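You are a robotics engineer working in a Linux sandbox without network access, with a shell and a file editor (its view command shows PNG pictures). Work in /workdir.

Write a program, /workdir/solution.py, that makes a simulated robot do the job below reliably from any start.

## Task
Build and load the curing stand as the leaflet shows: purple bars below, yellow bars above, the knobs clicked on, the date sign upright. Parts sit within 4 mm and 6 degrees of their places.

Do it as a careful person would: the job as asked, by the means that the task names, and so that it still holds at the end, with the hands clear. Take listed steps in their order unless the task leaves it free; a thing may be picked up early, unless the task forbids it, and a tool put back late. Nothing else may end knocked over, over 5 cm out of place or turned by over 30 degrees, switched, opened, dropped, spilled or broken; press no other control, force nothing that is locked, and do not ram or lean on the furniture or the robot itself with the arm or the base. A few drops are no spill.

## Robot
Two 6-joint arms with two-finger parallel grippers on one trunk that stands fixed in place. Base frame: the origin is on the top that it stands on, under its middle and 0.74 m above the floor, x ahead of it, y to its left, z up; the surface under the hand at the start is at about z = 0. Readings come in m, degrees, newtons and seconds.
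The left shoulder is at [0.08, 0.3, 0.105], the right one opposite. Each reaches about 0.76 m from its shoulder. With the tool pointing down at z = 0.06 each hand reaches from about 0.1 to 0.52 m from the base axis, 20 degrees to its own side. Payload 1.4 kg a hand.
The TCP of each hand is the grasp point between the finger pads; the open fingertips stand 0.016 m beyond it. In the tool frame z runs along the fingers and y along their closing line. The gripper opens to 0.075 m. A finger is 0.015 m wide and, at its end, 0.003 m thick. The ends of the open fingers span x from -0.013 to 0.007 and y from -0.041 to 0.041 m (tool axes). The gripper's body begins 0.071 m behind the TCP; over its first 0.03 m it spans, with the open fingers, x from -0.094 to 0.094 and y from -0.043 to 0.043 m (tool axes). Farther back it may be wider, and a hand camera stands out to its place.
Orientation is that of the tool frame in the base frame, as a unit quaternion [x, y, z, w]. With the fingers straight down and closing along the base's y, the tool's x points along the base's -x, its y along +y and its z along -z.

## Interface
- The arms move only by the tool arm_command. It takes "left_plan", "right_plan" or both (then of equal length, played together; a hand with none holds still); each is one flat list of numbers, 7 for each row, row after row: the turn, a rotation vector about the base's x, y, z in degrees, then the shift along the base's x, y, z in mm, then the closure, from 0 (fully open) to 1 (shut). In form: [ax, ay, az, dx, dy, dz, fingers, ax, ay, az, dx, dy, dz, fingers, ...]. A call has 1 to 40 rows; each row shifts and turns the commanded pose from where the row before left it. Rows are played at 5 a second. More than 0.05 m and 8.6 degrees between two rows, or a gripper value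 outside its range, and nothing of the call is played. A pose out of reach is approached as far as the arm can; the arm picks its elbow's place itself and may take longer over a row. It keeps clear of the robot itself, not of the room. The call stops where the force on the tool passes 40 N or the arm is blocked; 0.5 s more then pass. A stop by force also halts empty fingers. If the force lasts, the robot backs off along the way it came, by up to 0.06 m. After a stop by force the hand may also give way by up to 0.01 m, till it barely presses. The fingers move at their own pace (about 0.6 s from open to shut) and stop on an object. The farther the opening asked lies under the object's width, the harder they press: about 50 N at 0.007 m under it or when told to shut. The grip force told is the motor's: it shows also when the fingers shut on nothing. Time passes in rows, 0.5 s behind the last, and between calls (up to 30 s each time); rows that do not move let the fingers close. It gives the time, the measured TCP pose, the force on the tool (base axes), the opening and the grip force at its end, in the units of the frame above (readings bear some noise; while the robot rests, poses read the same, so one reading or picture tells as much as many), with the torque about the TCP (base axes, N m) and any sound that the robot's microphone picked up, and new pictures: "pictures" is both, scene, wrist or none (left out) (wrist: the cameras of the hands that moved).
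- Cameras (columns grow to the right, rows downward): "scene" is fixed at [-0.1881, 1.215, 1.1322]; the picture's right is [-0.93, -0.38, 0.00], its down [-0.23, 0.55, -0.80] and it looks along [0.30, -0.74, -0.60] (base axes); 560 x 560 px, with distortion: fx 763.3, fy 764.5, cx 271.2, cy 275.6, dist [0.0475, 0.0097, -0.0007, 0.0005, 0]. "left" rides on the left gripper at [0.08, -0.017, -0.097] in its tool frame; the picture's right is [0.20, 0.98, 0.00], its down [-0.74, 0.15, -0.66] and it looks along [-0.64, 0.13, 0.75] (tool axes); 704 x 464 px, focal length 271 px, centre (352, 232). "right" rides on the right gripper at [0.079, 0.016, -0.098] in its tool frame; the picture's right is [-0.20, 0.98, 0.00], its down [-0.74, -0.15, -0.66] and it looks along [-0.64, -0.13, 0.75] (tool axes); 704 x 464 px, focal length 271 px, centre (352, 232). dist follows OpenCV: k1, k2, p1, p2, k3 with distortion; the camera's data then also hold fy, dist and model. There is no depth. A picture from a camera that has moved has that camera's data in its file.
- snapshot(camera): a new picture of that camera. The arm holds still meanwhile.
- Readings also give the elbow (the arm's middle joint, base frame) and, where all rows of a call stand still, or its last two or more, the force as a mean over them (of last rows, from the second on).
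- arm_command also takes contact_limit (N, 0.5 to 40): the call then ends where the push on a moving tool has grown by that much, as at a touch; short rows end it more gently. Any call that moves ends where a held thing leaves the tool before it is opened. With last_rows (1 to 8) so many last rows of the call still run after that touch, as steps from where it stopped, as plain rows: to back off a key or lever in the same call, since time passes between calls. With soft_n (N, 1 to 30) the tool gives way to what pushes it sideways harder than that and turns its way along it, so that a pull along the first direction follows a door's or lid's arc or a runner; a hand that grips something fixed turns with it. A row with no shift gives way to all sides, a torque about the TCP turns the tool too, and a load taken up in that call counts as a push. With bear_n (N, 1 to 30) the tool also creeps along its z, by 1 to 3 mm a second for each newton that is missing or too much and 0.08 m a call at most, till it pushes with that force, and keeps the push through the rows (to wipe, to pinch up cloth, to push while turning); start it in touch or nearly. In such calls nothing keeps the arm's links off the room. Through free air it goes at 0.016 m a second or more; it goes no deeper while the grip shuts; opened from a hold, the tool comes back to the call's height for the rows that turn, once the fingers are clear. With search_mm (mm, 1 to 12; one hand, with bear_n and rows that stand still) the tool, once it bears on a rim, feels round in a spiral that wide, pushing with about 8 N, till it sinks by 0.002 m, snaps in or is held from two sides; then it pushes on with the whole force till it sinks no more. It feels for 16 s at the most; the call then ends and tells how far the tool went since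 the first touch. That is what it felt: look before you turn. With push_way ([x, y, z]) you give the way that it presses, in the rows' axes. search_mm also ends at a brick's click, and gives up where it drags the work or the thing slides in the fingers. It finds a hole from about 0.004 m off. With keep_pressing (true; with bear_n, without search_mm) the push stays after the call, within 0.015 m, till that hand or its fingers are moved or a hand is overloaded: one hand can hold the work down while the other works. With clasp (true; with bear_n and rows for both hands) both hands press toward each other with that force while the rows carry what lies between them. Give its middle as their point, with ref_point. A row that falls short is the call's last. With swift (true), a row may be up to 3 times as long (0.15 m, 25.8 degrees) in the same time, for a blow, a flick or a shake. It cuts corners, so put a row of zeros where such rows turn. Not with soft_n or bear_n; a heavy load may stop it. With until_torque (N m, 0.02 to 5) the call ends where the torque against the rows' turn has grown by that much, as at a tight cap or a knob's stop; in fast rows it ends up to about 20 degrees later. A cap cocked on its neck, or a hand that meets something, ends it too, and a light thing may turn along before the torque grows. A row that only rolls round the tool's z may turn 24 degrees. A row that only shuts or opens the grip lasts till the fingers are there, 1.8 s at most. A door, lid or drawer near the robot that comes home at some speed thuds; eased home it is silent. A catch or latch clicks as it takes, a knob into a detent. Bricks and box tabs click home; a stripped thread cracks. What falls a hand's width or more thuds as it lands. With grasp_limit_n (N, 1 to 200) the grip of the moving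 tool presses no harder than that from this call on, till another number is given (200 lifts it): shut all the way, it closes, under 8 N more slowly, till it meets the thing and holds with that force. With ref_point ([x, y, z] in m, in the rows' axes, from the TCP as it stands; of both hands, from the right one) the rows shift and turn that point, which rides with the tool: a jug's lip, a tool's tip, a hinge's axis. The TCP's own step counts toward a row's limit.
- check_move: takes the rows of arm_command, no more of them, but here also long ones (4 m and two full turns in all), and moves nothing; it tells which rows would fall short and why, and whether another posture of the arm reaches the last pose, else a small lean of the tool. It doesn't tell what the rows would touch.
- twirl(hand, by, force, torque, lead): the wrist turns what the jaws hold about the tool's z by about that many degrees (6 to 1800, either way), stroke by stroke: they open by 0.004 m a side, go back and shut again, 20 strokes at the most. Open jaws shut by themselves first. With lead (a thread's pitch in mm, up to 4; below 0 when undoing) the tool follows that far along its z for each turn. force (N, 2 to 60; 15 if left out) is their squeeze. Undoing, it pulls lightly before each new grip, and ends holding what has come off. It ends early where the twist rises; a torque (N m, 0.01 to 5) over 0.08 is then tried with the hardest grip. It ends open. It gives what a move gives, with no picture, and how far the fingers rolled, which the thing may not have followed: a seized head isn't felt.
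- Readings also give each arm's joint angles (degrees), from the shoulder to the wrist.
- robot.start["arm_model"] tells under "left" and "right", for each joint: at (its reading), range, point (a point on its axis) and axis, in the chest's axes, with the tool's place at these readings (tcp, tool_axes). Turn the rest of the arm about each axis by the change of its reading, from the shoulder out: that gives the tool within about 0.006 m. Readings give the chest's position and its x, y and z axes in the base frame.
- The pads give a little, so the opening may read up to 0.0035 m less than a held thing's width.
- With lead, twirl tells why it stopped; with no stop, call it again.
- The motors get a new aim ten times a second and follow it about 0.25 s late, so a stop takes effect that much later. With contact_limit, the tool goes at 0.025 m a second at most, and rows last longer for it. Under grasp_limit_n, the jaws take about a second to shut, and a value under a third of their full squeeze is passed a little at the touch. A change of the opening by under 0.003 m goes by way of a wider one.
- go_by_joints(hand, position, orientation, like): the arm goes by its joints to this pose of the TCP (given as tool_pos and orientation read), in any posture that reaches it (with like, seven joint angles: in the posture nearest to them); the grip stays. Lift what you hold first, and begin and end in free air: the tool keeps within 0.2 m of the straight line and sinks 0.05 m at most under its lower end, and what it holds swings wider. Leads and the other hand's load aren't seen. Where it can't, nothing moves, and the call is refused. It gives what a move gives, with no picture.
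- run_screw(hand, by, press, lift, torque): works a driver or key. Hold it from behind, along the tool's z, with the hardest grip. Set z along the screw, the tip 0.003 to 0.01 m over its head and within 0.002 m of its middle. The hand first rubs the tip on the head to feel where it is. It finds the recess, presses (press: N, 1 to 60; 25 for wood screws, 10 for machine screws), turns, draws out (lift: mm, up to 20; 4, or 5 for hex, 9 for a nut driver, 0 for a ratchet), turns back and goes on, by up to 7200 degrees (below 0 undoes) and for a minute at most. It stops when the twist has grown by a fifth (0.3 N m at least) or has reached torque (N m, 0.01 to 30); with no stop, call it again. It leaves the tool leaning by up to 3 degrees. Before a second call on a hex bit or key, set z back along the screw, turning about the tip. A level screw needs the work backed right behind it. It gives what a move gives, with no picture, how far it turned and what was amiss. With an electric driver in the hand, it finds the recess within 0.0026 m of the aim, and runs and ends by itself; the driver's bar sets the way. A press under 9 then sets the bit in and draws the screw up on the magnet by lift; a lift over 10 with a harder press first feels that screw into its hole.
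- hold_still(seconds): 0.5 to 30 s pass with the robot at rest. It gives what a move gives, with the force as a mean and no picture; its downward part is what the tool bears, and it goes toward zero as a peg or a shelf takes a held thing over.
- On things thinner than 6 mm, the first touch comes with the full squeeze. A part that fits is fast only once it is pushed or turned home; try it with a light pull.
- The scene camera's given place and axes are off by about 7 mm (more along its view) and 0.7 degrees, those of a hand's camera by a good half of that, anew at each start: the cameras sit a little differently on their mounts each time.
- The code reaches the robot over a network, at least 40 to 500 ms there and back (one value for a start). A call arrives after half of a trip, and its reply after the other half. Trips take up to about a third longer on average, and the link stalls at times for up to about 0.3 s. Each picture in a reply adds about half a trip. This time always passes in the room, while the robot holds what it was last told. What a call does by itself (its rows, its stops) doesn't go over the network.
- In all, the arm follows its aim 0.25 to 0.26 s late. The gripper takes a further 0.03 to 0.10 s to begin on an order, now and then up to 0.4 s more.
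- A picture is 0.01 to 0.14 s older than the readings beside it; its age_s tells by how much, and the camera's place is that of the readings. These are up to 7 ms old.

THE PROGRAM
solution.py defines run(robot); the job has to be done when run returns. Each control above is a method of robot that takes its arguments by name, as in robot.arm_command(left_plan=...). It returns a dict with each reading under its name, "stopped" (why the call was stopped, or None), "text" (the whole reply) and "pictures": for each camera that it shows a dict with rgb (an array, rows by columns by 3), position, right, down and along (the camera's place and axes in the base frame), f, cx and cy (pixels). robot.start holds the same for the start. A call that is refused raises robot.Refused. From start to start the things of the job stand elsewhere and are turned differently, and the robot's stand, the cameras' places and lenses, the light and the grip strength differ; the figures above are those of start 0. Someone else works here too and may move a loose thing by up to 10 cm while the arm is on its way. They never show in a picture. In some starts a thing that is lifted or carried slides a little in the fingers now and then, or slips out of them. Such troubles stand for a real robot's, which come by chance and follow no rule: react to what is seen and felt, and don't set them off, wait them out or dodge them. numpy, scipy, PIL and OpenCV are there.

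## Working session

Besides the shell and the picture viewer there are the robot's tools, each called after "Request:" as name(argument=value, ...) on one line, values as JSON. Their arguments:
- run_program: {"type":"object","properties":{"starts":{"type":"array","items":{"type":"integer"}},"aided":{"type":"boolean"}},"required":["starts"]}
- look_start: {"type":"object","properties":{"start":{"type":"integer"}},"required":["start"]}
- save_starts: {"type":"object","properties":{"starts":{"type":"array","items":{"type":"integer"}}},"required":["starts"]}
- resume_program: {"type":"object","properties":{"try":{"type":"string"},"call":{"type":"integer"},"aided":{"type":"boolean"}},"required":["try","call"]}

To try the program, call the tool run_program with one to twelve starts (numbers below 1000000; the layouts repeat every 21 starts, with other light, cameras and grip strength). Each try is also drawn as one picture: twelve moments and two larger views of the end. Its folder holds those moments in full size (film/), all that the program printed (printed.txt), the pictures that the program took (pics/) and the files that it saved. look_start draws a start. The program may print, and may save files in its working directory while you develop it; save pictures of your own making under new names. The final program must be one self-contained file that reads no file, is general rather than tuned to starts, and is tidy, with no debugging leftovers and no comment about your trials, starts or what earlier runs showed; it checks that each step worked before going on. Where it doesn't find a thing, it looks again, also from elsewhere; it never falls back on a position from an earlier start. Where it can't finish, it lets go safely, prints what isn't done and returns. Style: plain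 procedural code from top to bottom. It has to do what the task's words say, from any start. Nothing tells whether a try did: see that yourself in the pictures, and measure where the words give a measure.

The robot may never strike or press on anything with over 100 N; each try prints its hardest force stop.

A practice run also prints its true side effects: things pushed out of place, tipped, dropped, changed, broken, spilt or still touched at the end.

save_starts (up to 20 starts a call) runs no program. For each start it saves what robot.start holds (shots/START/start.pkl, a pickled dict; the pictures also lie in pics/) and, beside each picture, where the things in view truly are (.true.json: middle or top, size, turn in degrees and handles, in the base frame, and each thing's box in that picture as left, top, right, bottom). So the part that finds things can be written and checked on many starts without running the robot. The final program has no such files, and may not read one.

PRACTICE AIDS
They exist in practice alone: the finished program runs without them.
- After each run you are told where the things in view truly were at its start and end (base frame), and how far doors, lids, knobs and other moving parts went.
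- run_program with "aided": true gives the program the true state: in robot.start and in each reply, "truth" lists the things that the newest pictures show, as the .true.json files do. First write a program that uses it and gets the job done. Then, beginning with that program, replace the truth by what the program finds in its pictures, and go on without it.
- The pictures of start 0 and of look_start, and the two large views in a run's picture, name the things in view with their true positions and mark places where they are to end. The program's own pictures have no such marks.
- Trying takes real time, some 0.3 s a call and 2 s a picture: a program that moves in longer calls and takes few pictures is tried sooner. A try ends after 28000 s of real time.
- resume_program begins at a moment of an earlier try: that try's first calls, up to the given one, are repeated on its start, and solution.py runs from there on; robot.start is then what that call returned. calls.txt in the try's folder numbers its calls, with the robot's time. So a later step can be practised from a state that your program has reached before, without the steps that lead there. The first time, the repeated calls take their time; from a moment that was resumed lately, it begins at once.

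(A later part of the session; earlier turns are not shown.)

Request:
run_program(starts=[44,53,55,45,51,60,43], aided=true)

```text
start 44: the program ran to its end; ended at 1549 s after 519 calls; force stops 0; side effects: none; picture: runs/015_start44/film.png
truly, at the start (base frame, m): curing stand base middle [0.301, 0.176, 0.013], turned -87.0 degrees; slatted deck middle [0.455, 0.18, 0.009], turned -90.0 degrees; corner post middle [0.409, -0.049, 0.069], turned -95.0 degrees; corner post middle [0.404, -0.099, 0.069], turned -95.0 degrees; corner post middle [0.4, -0.149, 0.069], turned -95.0 degrees; corner post middle [0.395, -0.199, 0.069], turned -95.0 degrees; new lavender soap bar middle [0.271, 0.372, 0.03], turned -9.0 degrees; new lavender soap bar middle [0.418, 0.393, 0.03], turned -127.0 degrees; new lavender soap bar middle [0.229, 0.437, 0.03], turned 13.0 degrees; new lavender soap bar middle [0.176, 0.538, 0.03], turned -109.0 degrees; new calendula soap bar middle [0.111, 0.038, 0.03], turned -5.0 degrees; new calendula soap bar middle [0.507, -0.025, 0.03], turned -83.0 degrees; new calendula soap bar middle [0.141, -0.131, 0.03], turned -24.0 degrees; new calendula soap bar middle [0.258, -0.159, 0.03], turned 117.0 degrees; date sign middle [0.328, 0.469, 0.031], turned -73.0 degrees; post knob middle [0.446, 0.558, 0.011], turned 133.0 degrees
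truly, at the end (base frame, m): curing stand base middle [0.301, 0.176, 0.013], turned -87.0 degrees; slatted deck middle [0.316, 0.176, 0.117], turned -87.0 degrees; corner post middle [0.281, 0.053, 0.069], turned -105.0 degrees; corner post middle [0.351, 0.301, 0.069], turned -45.0 degrees; corner post middle [0.268, 0.296, 0.069], turned -7.0 degrees; new lavender soap bar middle [0.312, 0.25, 0.05], turned 3.0 degrees; new lavender soap bar middle [0.318, 0.106, 0.05], turned -177.0 degrees; new lavender soap bar middle [0.316, 0.153, 0.05], turned 3.0 degrees; new lavender soap bar middle [0.314, 0.201, 0.05], turned -177.0 degrees; new calendula soap bar middle [0.314, 0.199, 0.15], turned -177.0 degrees; new calendula soap bar middle [0.32, 0.104, 0.15], turned 3.0 degrees; new calendula soap bar middle [0.318, 0.151, 0.15], turned 3.0 degrees; new calendula soap bar middle [0.311, 0.247, 0.15], turned -177.0 degrees; date sign middle [0.242, 0.172, 0.031], turned -87.0 degrees; post knob middle [0.351, 0.301, 0.132], turned 63.0 degrees; post knob middle [0.268, 0.296, 0.132], turned 118.0 degrees
ubt [0.73 0.76 0.89] TRUE sign [242. 172.  31.] yaw -87.0 tilt 0
Not done: []
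                                                                                                                                                                                                                                                                                                                                                                                                                                                                                                                                                                                                                                                                                                                                                                                                                                                                                                                                                                                                                                                                                                                                                                                                                                                                                                                                                                                                                                                                                                                                                                                                                                                                                                                                                                                                                                                                                                                                                                                                                                                                                                                                                                                                                                                                                                                                                                                                                                                                                                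real 2174 s, cpu 76 s

start 53: the program ran to its end; ended at 4150 s after 1234 calls; force stops 0; side effects: none; picture: runs/015_start53/film.png
truly, at the start (base frame, m): curing stand base middle [0.211, 0.331, 0.013], turned -96.0 degrees; slatted deck middle [0.398, 0.306, 0.009], turned -91.0 degrees; corner post middle [0.362, 0.096, 0.069], turned -104.0 degrees; corner post middle [0.349, 0.047, 0.069], turned -104.0 degrees; corner post middle [0.337, -0.001, 0.069], turned -104.0 degrees; corner post middle [0.324, -0.049, 0.069], turned -104.0 degrees; new lavender soap bar middle [0.138, 0.568, 0.03], turned -167.0 degrees; new lavender soap bar middle [0.242, 0.591, 0.03], turned -57.0 degrees; new lavender soap bar middle [-0.013, 0.522, 0.03], turned -80.0 degrees; new lavender soap bar middle [0.339, 0.562, 0.03], turned -99.0 degrees; new calendula soap bar middle [0.188, -0.076, 0.03], turned -21.0 degrees; new calendula soap bar middle [0.108, 0.085, 0.03], turned -27.0 degrees; new calendula soap bar middle [0.131, 0.003, 0.03], turned 14.0 degrees; new calendula soap bar middle [0.574, 0.139, 0.03], turned -121.0 degrees; date sign middle [0.28, 0.708, 0.031], turned -82.0 degrees; post knob middle [0.415, 0.526, 0.011], turned 123.0 degrees
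truly, at the end (base frame, m): curing stand base middle [0.211, 0.331, 0.013], turned -96.0 degrees; slatted deck middle [0.398, 0.306, 0.009], turned -91.0 degrees; corner post middle [0.362, 0.096, 0.069], turned -104.0 degrees; corner post middle [0.349, 0.047, 0.069], turned -104.0 degrees; corner post middle [0.337, -0.001, 0.069], turned -104.0 degrees; corner post middle [0.324, -0.049, 0.069], turned -104.0 degrees; new lavender soap bar middle [0.227, 0.353, 0.05], turned 173.0 degrees; new lavender soap bar middle [0.339, 0.515, 0.013], turned -99.0 degrees; new lavender soap bar middle [0.216, 0.257, 0.05], turned 174.0 degrees; new lavender soap bar middle [0.234, 0.4, 0.05], turned 174.0 degrees; new calendula soap bar middle [0.188, -0.076, 0.03], turned -21.0 degrees; new calendula soap bar middle [0.108, 0.085, 0.03], turned -27.0 degrees; new calendula soap bar middle [0.131, 0.003, 0.03], turned 14.0 degrees; new calendula soap bar middle [0.574, 0.139, 0.03], turned -121.0 degrees; date sign middle [0.28, 0.721, 0.031], turned -79.0 degrees; post knob middle [0.415, 0.526, 0.011], turned 123.0 degrees
 where it was
Not done: ['purple', 'post', 'deck', 'knob', 'yellow', 'sign']
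                                                                                                                                                                                                                                                                                                                                                                                                                                                                                                                                                                                                                                                                                                                                                                                                                                                                                                                                                                                                                                                                                                                                                                                                                                                                                                                                                                                                                                                                                                                                                                                                                                                                                                                                                                                                                                                                                                                                                                                                                                                                                                                                                                                                                                                                                                                                                                                                                                                                                                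real 5373 s, cpu 318 s

start 55: the program ran to its end; ended at 2403 s after 799 calls; force stops 0; side effects: none; picture: runs/015_start55/film.png
truly, at the start (base frame, m): curing stand base middle [0.313, -0.033, 0.013], turned 90.0 degrees; slatted deck middle [0.455, -0.12, 0.009], turned -90.0 degrees; corner post middle [0.4, -0.31, 0.069], turned -90.0 degrees; corner post middle [0.4, -0.36, 0.069], turned -90.0 degrees; corner post middle [0.4, -0.41, 0.069], turned -90.0 degrees; corner post middle [0.4, -0.46, 0.069], turned -90.0 degrees; new lavender soap bar middle [0.36, 0.296, 0.03], turned -165.0 degrees; new lavender soap bar middle [0.464, 0.126, 0.03], turned 82.0 degrees; new lavender soap bar middle [0.145, 0.08, 0.03], turned 93.0 degrees; new lavender soap bar middle [0.203, 0.231, 0.03], turned -23.0 degrees; new calendula soap bar middle [0.303, -0.515, 0.03], turned 134.0 degrees; new calendula soap bar middle [0.274, -0.333, 0.03], turned -55.0 degrees; new calendula soap bar middle [0.559, -0.233, 0.03], turned 67.0 degrees; new calendula soap bar middle [0.156, -0.418, 0.03], turned 86.0 degrees; date sign middle [0.4, 0.185, 0.031], turned -83.0 degrees; post knob middle [0.097, 0.165, 0.011], turned 166.0 degrees
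truly, at the end (base frame, m): curing stand base middle [0.314, -0.033, 0.013], turned 90.0 degrees; slatted deck middle [0.3, -0.033, 0.117], turned -90.0 degrees; corner post middle [0.339, -0.156, 0.069], turned -48.0 degrees; corner post middle [0.257, -0.155, 0.069], turned -50.0 degrees; corner post middle [0.259, 0.09, 0.069], turned -10.0 degrees; corner post middle [0.341, 0.089, 0.069], turned -8.0 degrees; new lavender soap bar middle [0.299, 0.039, 0.05], turned 179.0 degrees; new lavender soap bar middle [0.3, -0.105, 0.05], turned -1.0 degrees; new lavender soap bar middle [0.298, -0.056, 0.05], turned 180.0 degrees; new calendula soap bar middle [0.3, -0.008, 0.15], turned 180.0 degrees; new calendula soap bar middle [0.298, -0.106, 0.15], turned 0.0 degrees; new calendula soap bar middle [0.299, 0.038, 0.15], turned 0.0 degrees; new calendula soap bar middle [0.3, -0.057, 0.15], turned 180.0 degrees; date sign middle [0.389, 0.183, 0.03], turned -78.0 degrees; post knob middle [0.339, -0.156, 0.132], turned 99.0 degrees; post knob middle [0.341, 0.089, 0.132], turned 126.0 degrees
ure reaches the last pose from here; it does with the too
Not done: ['sign']
                                                                                                                                                                                                                                                                                                                                                                                                                                                                                                                                                                                                                                                                                                                                                                                                                                                                                                                                                                                                                                                                                                                                                                                                                                                     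                                                                                                                                                                                                                                                                                                                                                                                                                                                                                                                                                                                                                                                                                                                                                                                                                                                                                                                                                                                                                                                                                                                                                                                                                                           real 3725 s, cpu 409 s

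start 45: the program ran to its end; ended at 2063 s after 624 calls; force stops 0; side effects: none; picture: runs/015_start45/film.png
truly, at the start (base frame, m): curing stand base middle [0.169, 0.027, 0.013], turned -102.0 degrees; slatted deck middle [0.455, 0.03, 0.009], turned -90.0 degrees; corner post middle [0.394, -0.154, 0.069], turned -93.0 degrees; corner post middle [0.391, -0.204, 0.069], turned -93.0 degrees; corner post middle [0.388, -0.254, 0.069], turned -93.0 degrees; corner post middle [0.385, -0.304, 0.069], turned -93.0 degrees; new lavender soap bar middle [0.319, 0.217, 0.03], turned 8.0 degrees; new lavender soap bar middle [0.319, 0.293, 0.03], turned 50.0 degrees; new lavender soap bar middle [0.329, 0.09, 0.03], turned 109.0 degrees; new lavender soap bar middle [0.186, 0.366, 0.03], turned -10.0 degrees; new calendula soap bar middle [0.582, -0.138, 0.03], turned 150.0 degrees; new calendula soap bar middle [0.348, -0.065, 0.03], turned 72.0 degrees; new calendula soap bar middle [0.256, -0.238, 0.03], turned -27.0 degrees; new calendula soap bar middle [0.28, -0.159, 0.03], turned 4.0 degrees; date sign middle [0.317, 0.418, 0.031], turned -107.0 degrees; post knob middle [0.591, 0.004, 0.011], turned 113.0 degrees
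truly, at the end (base frame, m): curing stand base middle [0.169, 0.028, 0.013], turned -102.0 degrees; slatted deck middle [0.184, 0.024, 0.117], turned -102.0 degrees; corner post middle [0.248, 0.136, 0.069], turned -82.0 degrees; corner post middle [0.168, 0.152, 0.069], turned -43.0 degrees; corner post middle [0.118, -0.087, 0.069], turned -23.0 degrees; new lavender soap bar middle [0.197, 0.095, 0.05], turned -12.0 degrees; new lavender soap bar middle [0.177, 0.0, 0.05], turned -12.0 degrees; new lavender soap bar middle [0.187, 0.048, 0.05], turned 168.0 degrees; new lavender soap bar middle [0.168, -0.045, 0.05], turned 168.0 degrees; new calendula soap bar middle [0.168, -0.048, 0.15], turned 168.0 degrees; new calendula soap bar middle [0.198, 0.094, 0.15], turned 169.0 degrees; new calendula soap bar middle [0.19, 0.048, 0.15], turned -12.0 degrees; new calendula soap bar middle [0.178, 0.001, 0.15], turned -11.0 degrees; date sign middle [0.111, 0.04, 0.031], turned 78.0 degrees; post knob middle [0.168, 0.152, 0.132], turned 34.0 degrees; post knob middle [0.118, -0.087, 0.132], turned -90.0 degrees
oubt [0.46 1.05 0.8 ] TRUE sign [111.  40.  31.] yaw 78.0 tilt 0
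Not done: []
                                                                                                                                                                                                                                                                                                                                                                                                                                                                                                                                                                                                                                                                                                                                                                                                                                                                                                                                                                                                                                                                                                                                                                                                                                                                                                                                                                                                                                                                                                                                                                                                                                                                                                                                                                                                                                                                                                                                                                                                                                                                                                                                                                                                                                                                                                                                                                                                                                                                                   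             real 3061 s, cpu 90 s

start 51: the program ran to its end; ended at 2633 s after 855 calls; force stops 0; side effects: cure sign is still touched; picture: runs/015_start51/film.png
truly, at the start (base frame, m): curing stand base middle [0.312, -0.211, 0.013], turned -88.0 degrees; slatted deck middle [0.455, -0.22, 0.009], turned -90.0 degrees; corner post middle [0.405, -0.457, 0.069], turned -89.0 degrees; corner post middle [0.406, -0.557, 0.069], turned -90.0 degrees; corner post middle [0.406, -0.607, 0.069], turned -90.0 degrees; new lavender soap bar middle [0.272, -0.027, 0.03], turned 9.0 degrees; new lavender soap bar middle [0.273, 0.022, 0.03], turned 0.0 degrees; new lavender soap bar middle [0.161, -0.155, 0.03], turned 78.0 degrees; new lavender soap bar middle [0.302, 0.124, 0.03], turned -131.0 degrees; new calendula soap bar middle [0.618, -0.394, 0.03], turned 85.0 degrees; new calendula soap bar middle [0.59, -0.273, 0.03], turned 168.0 degrees; new calendula soap bar middle [0.183, -0.478, 0.03], turned -163.0 degrees; new calendula soap bar middle [0.241, -0.577, 0.03], turned -96.0 degrees; date sign middle [0.479, 0.016, 0.031], turned -76.0 degrees; post knob middle [0.415, -0.007, 0.011], turned 9.0 degrees; post knob middle [0.121, 0.128, 0.011], turned -8.0 degrees
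truly, at the end (base frame, m): curing stand base middle [0.312, -0.212, 0.013], turned -88.0 degrees; slatted deck middle [0.327, -0.211, 0.117], turned 92.0 degrees; corner post middle [0.289, -0.334, 0.069], turned -87.0 degrees; corner post middle [0.363, -0.088, 0.069], turned -47.0 degrees; corner post middle [0.372, -0.332, 0.069], turned -87.0 degrees; corner post middle [0.281, -0.091, 0.069], turned 13.0 degrees; new lavender soap bar middle [0.326, -0.188, 0.05], turned 2.0 degrees; new lavender soap bar middle [0.327, -0.236, 0.05], turned 2.0 degrees; new lavender soap bar middle [0.322, -0.14, 0.05], turned 2.0 degrees; new lavender soap bar middle [0.33, -0.283, 0.05], turned -178.0 degrees; new calendula soap bar middle [0.328, -0.236, 0.15], turned -178.0 degrees; new calendula soap bar middle [0.331, -0.283, 0.15], turned -178.0 degrees; new calendula soap bar middle [0.324, -0.139, 0.15], turned -178.0 degrees; new calendula soap bar middle [0.326, -0.189, 0.15], turned 2.0 degrees; date sign middle [0.227, -0.456, 0.232], turned 138.0 degrees; post knob middle [0.363, -0.088, 0.132], turned 6.0 degrees
e: a pose is out of reach
Trouble: a pose is out of reach
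Not done: ['sign']
                                                                                                                                                                                                                                                                                                                                                                                                                                                                                                                                                                                                                                                                                                                                                                                                                                                                                                                                                                                                                                                                                                                                                                                                                                                                                                                                                                                                                                                                                                                                                                                                                                                                                                                                                                                                                                                                                                                                                                                                                                                                                                                                                                                                                                                                                                                                                                                                                                                                             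                   real 3656 s, cpu 143 s

start 60: the program ran to its end; ended at 1787 s after 632 calls; force stops 0; side effects: none; picture: runs/015_start60/film.png
truly, at the start (base frame, m): curing stand base middle [0.261, 0.119, 0.013], turned -93.0 degrees; slatted deck middle [0.433, 0.046, 0.009], turned -81.0 degrees; corner post middle [0.434, -0.147, 0.069], turned -93.0 degrees; corner post middle [0.431, -0.197, 0.069], turned -93.0 degrees; corner post middle [0.429, -0.247, 0.069], turned -93.0 degrees; corner post middle [0.426, -0.297, 0.069], turned -93.0 degrees; new lavender soap bar middle [0.142, 0.307, 0.03], turned -97.0 degrees; new lavender soap bar middle [0.409, 0.327, 0.03], turned -6.0 degrees; new lavender soap bar middle [0.433, 0.492, 0.03], turned -27.0 degrees; new lavender soap bar middle [0.142, 0.521, 0.03], turned -161.0 degrees; new calendula soap bar middle [0.138, -0.141, 0.03], turned 90.0 degrees; new calendula soap bar middle [0.204, -0.093, 0.03], turned -52.0 degrees; new calendula soap bar middle [0.246, -0.177, 0.03], turned -6.0 degrees; new calendula soap bar middle [0.607, -0.109, 0.03], turned 66.0 degrees; date sign middle [0.412, 0.405, 0.031], turned -95.0 degrees; post knob middle [0.302, 0.316, 0.011], turned 99.0 degrees
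truly, at the end (base frame, m): curing stand base middle [0.261, 0.119, 0.013], turned -93.0 degrees; slatted deck middle [0.276, 0.118, 0.117], turned -93.0 degrees; corner post middle [0.241, 0.242, 0.069], turned -34.0 degrees; corner post middle [0.311, -0.006, 0.069], turned -74.0 degrees; corner post middle [0.229, -0.001, 0.069], turned -52.0 degrees; new lavender soap bar middle [0.272, 0.047, 0.05], turned -3.0 degrees; new lavender soap bar middle [0.28, 0.19, 0.05], turned -3.0 degrees; new lavender soap bar middle [0.278, 0.142, 0.05], turned -3.0 degrees; new lavender soap bar middle [0.274, 0.095, 0.05], turned 177.0 degrees; new calendula soap bar middle [0.279, 0.19, 0.15], turned 177.0 degrees; new calendula soap bar middle [0.276, 0.094, 0.15], turned -2.0 degrees; new calendula soap bar middle [0.276, 0.141, 0.15], turned -3.0 degrees; new calendula soap bar middle [0.274, 0.045, 0.15], turned -2.0 degrees; date sign middle [0.202, 0.121, 0.031], turned 87.0 degrees; post knob middle [0.229, -0.001, 0.132], turned 50.0 degrees; post knob middle [0.241, 0.242, 0.132], turned 155.0 degrees
oubt [0.27 1.39 0.44] TRUE sign [202. 121.  31.] yaw 87.0 tilt 0
Not done: []
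                                                                                                                                                                                                                                                                                                                                                                                                                                                                                                                                                                                                                                                                                                                                                                                                                                                                                                                                                                                                                                                                                                                                                                                                                                                                                                                                                                                                                                                                                                                                                                                                                                                                                                                                                                                                                                                                                                                                                                                                                                                                                                                                                                                                                                                                                                                                                                                                                                                                                                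real 2663 s, cpu 81 s

start 43: the program ran to its end; ended at 3304 s after 1019 calls; force stops 0; side effects: none; picture: runs/015_start43/film.png
truly, at the start (base frame, m): curing stand base middle [0.304, -0.123, 0.013], turned -93.0 degrees; slatted deck middle [0.455, -0.12, 0.009], turned -90.0 degrees; corner post middle [0.39, -0.352, 0.069], turned -92.0 degrees; corner post middle [0.388, -0.402, 0.069], turned -92.0 degrees; corner post middle [0.386, -0.452, 0.069], turned -92.0 degrees; corner post middle [0.385, -0.502, 0.069], turned -92.0 degrees; new lavender soap bar middle [0.102, 0.092, 0.03], turned 104.0 degrees; new lavender soap bar middle [0.24, 0.118, 0.03], turned -176.0 degrees; new lavender soap bar middle [0.4, 0.117, 0.03], turned 11.0 degrees; new lavender soap bar middle [0.371, 0.307, 0.03], turned 169.0 degrees; new calendula soap bar middle [0.18, -0.364, 0.03], turned -53.0 degrees; new calendula soap bar middle [0.11, -0.19, 0.03], turned 126.0 degrees; new calendula soap bar middle [0.593, -0.267, 0.03], turned -46.0 degrees; new calendula soap bar middle [0.121, -0.528, 0.03], turned 43.0 degrees; date sign middle [0.291, 0.196, 0.031], turned -83.0 degrees; post knob middle [0.18, -0.035, 0.011], turned -93.0 degrees
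truly, at the end (base frame, m): curing stand base middle [0.304, -0.122, 0.013], turned -93.0 degrees; slatted deck middle [0.319, -0.123, 0.117], turned -93.0 degrees; corner post middle [0.353, -0.247, 0.069], turned -54.0 degrees; corner post middle [0.271, -0.243, 0.069], turned -71.0 degrees; corner post middle [0.367, -0.003, 0.069], turned -31.0 degrees; corner post middle [0.285, 0.001, 0.069], turned -72.0 degrees; new lavender soap bar middle [0.322, -0.051, 0.05], turned 177.0 degrees; new lavender soap bar middle [0.313, -0.194, 0.05], turned 177.0 degrees; new lavender soap bar middle [0.319, -0.098, 0.05], turned -3.0 degrees; new lavender soap bar middle [0.315, -0.147, 0.05], turned 177.0 degrees; new calendula soap bar middle [0.18, -0.364, 0.03], turned -53.0 degrees; new calendula soap bar middle [0.11, -0.19, 0.03], turned 126.0 degrees; new calendula soap bar middle [0.316, -0.195, 0.15], turned -4.0 degrees; new calendula soap bar middle [0.321, -0.099, 0.15], turned 176.0 degrees; date sign middle [0.291, 0.196, 0.031], turned -83.0 degrees; post knob middle [0.353, -0.247, 0.132], turned -101.0 degrees
he left arm was stopped: a pose is out of reach
Not done: ['yellow', 'sign']
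                                                                                                                                                                                                                                                                                                                                                                                                                                                                                                                                                                                                                                                                                                                                                                                                                                                                                                                                                                                                                                                                                                                                                                                                                                                                                                                                                                                                                                                                                                                                                                                                                                                                                                                                                                                                                                                                                                                                                                                                                                                                                                                                                                                                                                                                                                                                                                                                                                                                                                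real 4674 s, cpu 155 s
```

```bash
cd /workdir; ls; ls runs | tail -20; wc -l src/*; cat dev/build.py
```

```text
dev
pics
runs
shots
solution.py
src
start0
tmp
007_start25
007_start26
007_start29
007_start32
008_start37
009_start37
010_start37
011_start37
012_start37
013_start44
013_start53
013_start55
014_start44
015_start43
015_start44
015_start45
015_start51
015_start53
015_start55
015_start60
  160 src/s1_arm.py
  110 src/s2_shapes.py
  224 src/s3_see.py
  121 src/s4_cal.py
   97 src/s5_find.py
  237 src/s6_plan.py
  151 src/s7_move.py
  112 src/s8_survey.py
  247 src/s9_work.py
 1459 total
import sys,glob,re
extra=[a for a in sys.argv[1:] if a.endswith('.py')]
text=''
for f in sorted(glob.glob('/workdir/src/s*.py'))+extra:
    s=re.sub(r'^from s\d\w*_\w+ import \*\n','',open(f).read(),flags=re.M)
    if 'final' in sys.argv: s=re.sub(r'^ *(dbg|checkpoint)\(.*\n','',s,flags=re.M)
    text+=s
if 'final' not in sys.argv: text+=open('/workdir/dev/hook.py').read()
open('/workdir/solution.py','w').write(text); compile(text,'s','exec'); print(text.count('\n'),'lines')
```

```bash
cd /workdir/src; cat s1_arm.py s2_shapes.py
```

```text
"""Builds and loads the soap curing stand with two arms and their hand cameras.

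The program calibrates both arms on a survey of the table, finds the parts by colour and by
their edges, and then follows the leaflet: purple bars, posts, deck, knobs, yellow bars, sign.
Lengths are in m (the drawings of the parts in mm), angles in degrees, poses are 4 x 4 matrices.
"""
import cv2
import numpy as np
from scipy.spatial import ConvexHull
from scipy.spatial.transform import Rotation

# ---------------------------------------------------------------- poses

X, Y, Z = 0, 1, 2
RANDOM = np.random.default_rng(0)


def turn(axis, degrees):
    angle = np.radians(degrees)
    T = np.zeros(np.shape(angle) + (4, 4)) + np.eye(4)
    i, j = (axis + 1) % 3, (axis + 2) % 3
    T[..., i, i] = T[..., j, j] = np.cos(angle)
    T[..., j, i], T[..., i, j] = np.sin(angle), -np.sin(angle)
    return T


def shift(x, y, z):
    T = np.zeros(np.broadcast(x, y, z).shape + (4, 4)) + np.eye(4)
    T[..., 0, 3], T[..., 1, 3], T[..., 2, 3] = x, y, z
    return T


def up(T, height):
    return shift(0, 0, height) @ T


def inv(T):
    return np.linalg.inv(T)


def apply(T, points):
    return points @ np.swapaxes(T[..., :3, :3], -1, -2) + T[..., None, :3, 3]


def unit(v):
    return v / np.maximum(np.linalg.norm(v, axis=-1, keepdims=True), 1e-12)


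def moved(T, step):
    """T turned about its own origin by step[:3] (radians, base axes) and shifted by step[3:]."""
    out = shift(*(T[:3, 3] + step[3:]))
    out[:3, :3] = Rotation.from_rotvec(step[:3]).as_matrix() @ T[:3, :3]
    return out


def step_between(A, B):
    return np.r_[Rotation.from_matrix(B[:3, :3] @ A[:3, :3].T).as_rotvec(), B[:3, 3] - A[:3, 3]]


def carried_to(lever):
    """What a body's step does at a point that lies so far from its origin."""
    J = np.eye(6)
    J[3:, :3] = np.cross(np.eye(3), lever).T
    return J


def spread(tilt, yaw, across, height):
    """Standard deviations of a step, from degrees and mm."""
    return np.r_[np.radians([tilt, tilt, yaw]), np.array([across, across, height]) / 1000]


# ---------------------------------------------------------------- the arms

SIDE = {"left": 1.0, "right": -1.0}
SENSE = {"left": np.array([-1.0, 1, 1, 1, 1, 1]), "right": np.array([1.0, 1, 1, 1, -1, -1])}
ZERO = np.array([0.0, 0, 90, 90, 90, 0])
LOW = np.array([-148.0, -88, 28, -88, 2, -118])
HIGH = np.array([173.0, 118, 175, 88, 178, 118])
DOWN = turn(Y, 180)
FLANGE = shift(-0.044, 0, -0.1663) @ DOWN
GIVE = np.array([0, 0.045, 0.12, 0.35, 1.0, 0])  # degrees that a joint bends for each N m
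FOOT = {hand: shift(0.06, 0.3 * side, 0) for hand, side in SIDE.items()}
# The true foot and the joint offsets come from the calibration; mount, command and reading are added later.
ARMS = {hand: dict(foot=FOOT[hand] @ turn(Y, -1), offsets=np.zeros(6)) for hand in SIDE}


def arm_frames(hand, q, told=False):
    """Shoulder, elbow, forearm's end, wrist and tool for joint angles q: the true ones, or as the robot tells them."""
    a = (np.asarray(q, float) - ZERO) * SENSE[hand]
    shoulder = (FOOT[hand] if told else ARMS[hand]["foot"]) @ turn(Z, a[..., 0]) @ shift(0.02, 0, 0.105)
    elbow = shoulder @ turn(Y, a[..., 1]) @ shift(0, 0, 0.264)
    forearm = elbow @ turn(Y, a[..., 2]) @ shift(0.245, 0, 0.06)
    wrist = forearm @ turn(Y, a[..., 3]) @ shift(0, 0, -0.074)
    return shoulder, elbow, forearm, wrist, wrist @ turn(X, a[..., 4]) @ turn(Z, a[..., 5]) @ FLANGE


def tool_of(hand, q, told=False):
    return arm_frames(hand, q, told)[-1]


def joints_of(hand, T, told=False):
    """Joint angles for tool poses T; NaN where they are out of reach."""
    wrist = inv(FOOT[hand] if told else ARMS[hand]["foot"]) @ T @ inv(FLANGE)
    w = wrist[..., :3, 3] - [0, 0, 0.105]
    swing = np.arctan2(w[..., 1], w[..., 0])
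    M = turn(Z, -np.degrees(swing)) @ wrist
    pitch = np.arctan2(M[..., 0, 2], M[..., 2, 2])
    u = np.hypot(w[..., 0], w[..., 1]) - 0.02 + 0.074 * np.sin(pitch)
    v = w[..., 2] + 0.074 * np.cos(pitch)
    upper, lower = 0.264, np.hypot(0.245, 0.06)
    cosine = (u * u + v * v - upper**2 - lower**2) / (2 * upper * lower)
    bend = np.arccos(np.where(np.abs(cosine) <= 1, cosine, np.nan))
    lift = np.arctan2(u, v) - np.arctan2(lower * np.sin(bend), upper + lower * np.cos(bend))
    fold = bend - np.arctan2(0.245, 0.06)
    sway, roll = -np.arcsin(np.clip(M[..., 1, 2], -1, 1)), np.arctan2(M[..., 1, 0], M[..., 1, 1])
    return np.degrees(np.stack([swing, lift, fold, pitch - lift - fold, sway, roll], -1)) * SENSE[hand] + ZERO


def sag(hand, q):
    """How far the joints bend under the arm's own weight; the readings do not show it."""
    frames = arm_frames(hand, q)
    points = [F[..., :3, 3] for F in frames[:4]] + [(frames[4] @ [-0.03, 0, -0.11, 1])[..., :3]]
    masses = [0.7, 1.2, 0.95, 0.4, 0.9]
    torque = np.zeros(np.shape(q))
    for k in range(4):
        axis = frames[k][..., :3, X if k == 3 else Y]
        lever = sum(m * (p - points[k]) for m, p in zip(masses[k + 1:], points[k + 1:]))
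        torque[..., k + 1] = -9.81 * np.cross(axis, lever)[..., Z]
    return GIVE * torque * SENSE[hand]


def true_joints(hand, read):
    return read + ARMS[hand]["offsets"] + sag(hand, read)


def read_joints(hand, true):
    rough = true - ARMS[hand]["offsets"]
    return rough - sag(hand, rough)


def room(hand, q):
    """Degrees left to the nearest joint limit, for true joint angles q."""
    read = read_joints(hand, q)
    return np.nan_to_num(np.minimum(read - LOW, HIGH - read).min(-1), nan=-99.0)


def told_tool(reply, hand):
    T = shift(*reply[hand + "_tool_pos"])
    T[:3, :3] = Rotation.from_quat(reply[hand + "_orientation"]).as_matrix()
    return T


def told_camera(picture):
    C = shift(*picture["position"])
    C[:3, :3] = Rotation.from_matrix(np.c_[picture["right"], picture["down"], picture["along"]]).as_matrix()
    return C


def told_joints(reply, hand):
    return joints_of(hand, told_tool(reply, hand), told=True)
from s1_arm import *


# ---------------------------------------------------------------- shapes

def box(x0, x1, y0, y1, z0, z1):
    return np.array([[x, y, z] for x in (x0, x1) for y in (y0, y1) for z in (z0, z1)], float)


def lathe(*profile, sides=20):
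    """Corners of a round solid about z, from pairs of radius and height."""
    angles = np.arange(sides) * 2 * np.pi / sides
    return np.array([[r * np.cos(a), r * np.sin(a), z] for r, z in profile for a in angles])


def make_shape(solids, holes=(), gap=2.5):
    """Faces, bounding boxes and points along the edges of convex solids with round holes."""
    planes, edges = [], []
    for k, corners in enumerate(solids):
        hull = ConvexHull(corners)
        planes.append(np.unique(hull.equations.round(6), axis=0) * [1, 1, 1, 0.001])
        for f, triangle in enumerate(hull.simplices):
            for m, g in enumerate(hull.neighbors[f]):
                normals = hull.equations[[f, g], :3]
                if f < g and normals[0] @ normals[1] < 0.9995:
                    a, b = corners[np.delete(triangle, m)]
                    count = max(1, int(np.linalg.norm(b - a) / gap))
                    for t in (np.arange(count) + 0.5) / count:
                        edges.append(np.r_[(a + t * (b - a)) / 1000, unit(b - a), normals.ravel(), k])
    edges = np.array(edges)
    for k, faces in enumerate(planes):
        heights = edges[:, :3] @ faces[:, :3].T + faces[:, 3]
        parallel = np.maximum(edges[:, 6:9] @ faces[:, :3].T, edges[:, 9:12] @ faces[:, :3].T) > 0.999
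        flush = (heights.max(1) < 1e-5) & (parallel & (heights > -1e-5)).any(1)
        edges = edges[(edges[:, 12] == k) | ~(flush | (heights.max(1) < -1e-5))]
    for x, y, z, r in holes:
        rim = [np.r_[([x, y, z] + r * p) / 1000, -p[1], p[0], 0, 0, 0, 1, 0, 0, 1, -1] for p in lathe((1, 0))]
        edges = np.vstack([edges, rim])
    low, high = np.array([[c.min(0), c.max(0)] for c in solids]).transpose(1, 0, 2) / 1000
    return dict(solids=[c / 1000 for c in solids], planes=planes, middles=(low + high) / 2, halves=(high - low) / 2,
                points=edges[:, :3], tangents=edges[:, 3:6], normals=edges[:, 6:12].reshape(-1, 2, 3),
                sharp=((edges[:, 6:9] * edges[:, 9:12]).sum(1) < 0.8) | (edges[:, 12] < 0))


def finger_solids(side, apart=0.0):
    cuts = [box(back, 7, side * (apart + inner), side * (apart + outer), z, z)[::2] for z, back, inner, outer in
            ((13.2, -2.6, -1.0, 1.8), (6, -11.4, -0.8, 3.1), (-13, -28, 0, 6.5), (-50, -58, 1.6, 22), (-62, -62, 2, 23.5))]
    return [np.vstack(pair) for pair in zip(cuts, cuts[1:])]


def jaw_outline(apart):
    """Both fingers, with only the edges that stand out against the room."""
    shape = make_shape(finger_solids(1, apart) + finger_solids(-1, apart), gap=1.5)
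    points = shape["points"] * 1000
    use = (points[:, Z] > -45) & ((apart > 0) | ((points[:, X] > 6) & (np.abs(points[:, Y]) > 1.7)))
    return dict(shape, sharp=np.zeros(use.sum(), bool), **{key: shape[key][use] for key in ("points", "tangents", "normals")})


def frame_solids(feet, floor):
    """A slatted frame, long along x, with four pockets whose floor lies at that height."""
    solids, top = [], floor + 6
    for s in (1, -1):
        solids += [box(s * 108, s * 136, -55, 55, feet, floor), box(-108, 108, s * 28, s * 52, feet, floor),
                   box(-108, 108, s * 46.6, s * 52, floor, top)]
        for a, b in ((-100, -86.2), (-57.8, -38.2), (-9.8, 9.8), (38.2, 57.8), (86.2, 100)):
            solids.append(np.vstack([box(a, b, s * 28, s * 46.6, floor, top - 3), box(a + 3, b - 3, s * 28, s * 46.6, top, top)]))
    return solids


def slot_solids(y):
    """The walls of a slot for the sign, with its middle at y."""
    return [solid for s in (1, -1) for solid in
            (box(-34, 34, y + s * 2.75, y + s * 7.75, 8, 20), box(s * 31, s * 34, y - 2.75, y + 2.75, 8, 20))]


CORNERS = [(122, 41), (-122, 41), (122, -41), (-122, -41)]
BAR = make_shape([box(-44.1, 44.1, -12.2, 12.2, -29.6, 29.6)])
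POST = [lathe((10, 15.6), (10, 102)), lathe((4.9, 102), (4.9, 123), (3, 126)), lathe((3.9, 0), (5.9, 3), (5.9, 15.6))]
RACK = [box(-97, 97, -20, 20, 6, 22), box(-97, 97, -30, 30, 0, 6)]
RACK_HOLES = (-75, -25, 25, 75)
SHAPES = {
    "finger": make_shape(finger_solids(1) + [box(-90, 7, -33, 24, -71, -62)]),
    "thumb": make_shape(finger_solids(-1) + [box(-90, 7, -24, 33, -71, -62)]),
    "jaws": jaw_outline(37.5),
    "shut jaws": jaw_outline(0),
    "palm": make_shape([box(-94, 7, -43, 43, -101, -70)]),
    "base": make_shape(frame_solids(4.3, 20) + slot_solids(-74) + [box(-40, 40, -84, -52, 0.5, 8)],
                       [(x, y, 20, 6.2) for x, y in CORNERS]),
    "deck": make_shape(frame_solids(0.5, 12), [(x, y, 12, 5.7) for x, y in CORNERS]),
    "purple": BAR,
    "yellow": BAR,
    "post": make_shape(POST),
    "knob": make_shape([lathe((11.5, 0), (11.5, 14), (10.8, 17), (8.8, 19.6), (5.8, 21.5), (3, 22.4), (0.4, 22.7))]),
    "sign": make_shape([box(-30, 30, -2, 2, 0, 45)]),
    "holder": make_shape(slot_solids(0) + [box(-36, 36, -20, 20, 0, 8)]),
    "rack": make_shape(RACK),
    "full rack": make_shape(RACK + [solid + [x, 0, 6] for x in RACK_HOLES for solid in POST[:2]]),
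    "leaflet": make_shape([box(0, 8, -210, 210, 0, 300)], gap=6),
    "trunk": make_shape([lathe((47, 0), (47, 42)), lathe((33, 42), (33, 100)), box(-150, 15, -22, 22, 100, 500)], gap=20),
    "pedestal": make_shape([lathe((42, 0), (42, 150))], gap=20),
    "parked arm": make_shape([box(-150, 60, -50, 50, 130, 400), box(-120, 330, -60, 60, 220, 520)], gap=20),
}
MATERIAL = {"purple": "purple", "yellow": "yellow", "knob": "red", "sign": "dark", "leaflet": "paper"}


def gaps(points, thing):
    """How far the points are from the boxes round the thing's solids; below 0 inside."""
    shape = SHAPES[thing["kind"]]
    out = np.abs(apply(inv(thing["T"]), points)[..., None, :] - shape["middles"]) - shape["halves"]
    return (np.linalg.norm(np.maximum(out, 0), axis=-1) + np.minimum(out.max(-1), 0)).min(-1)
```

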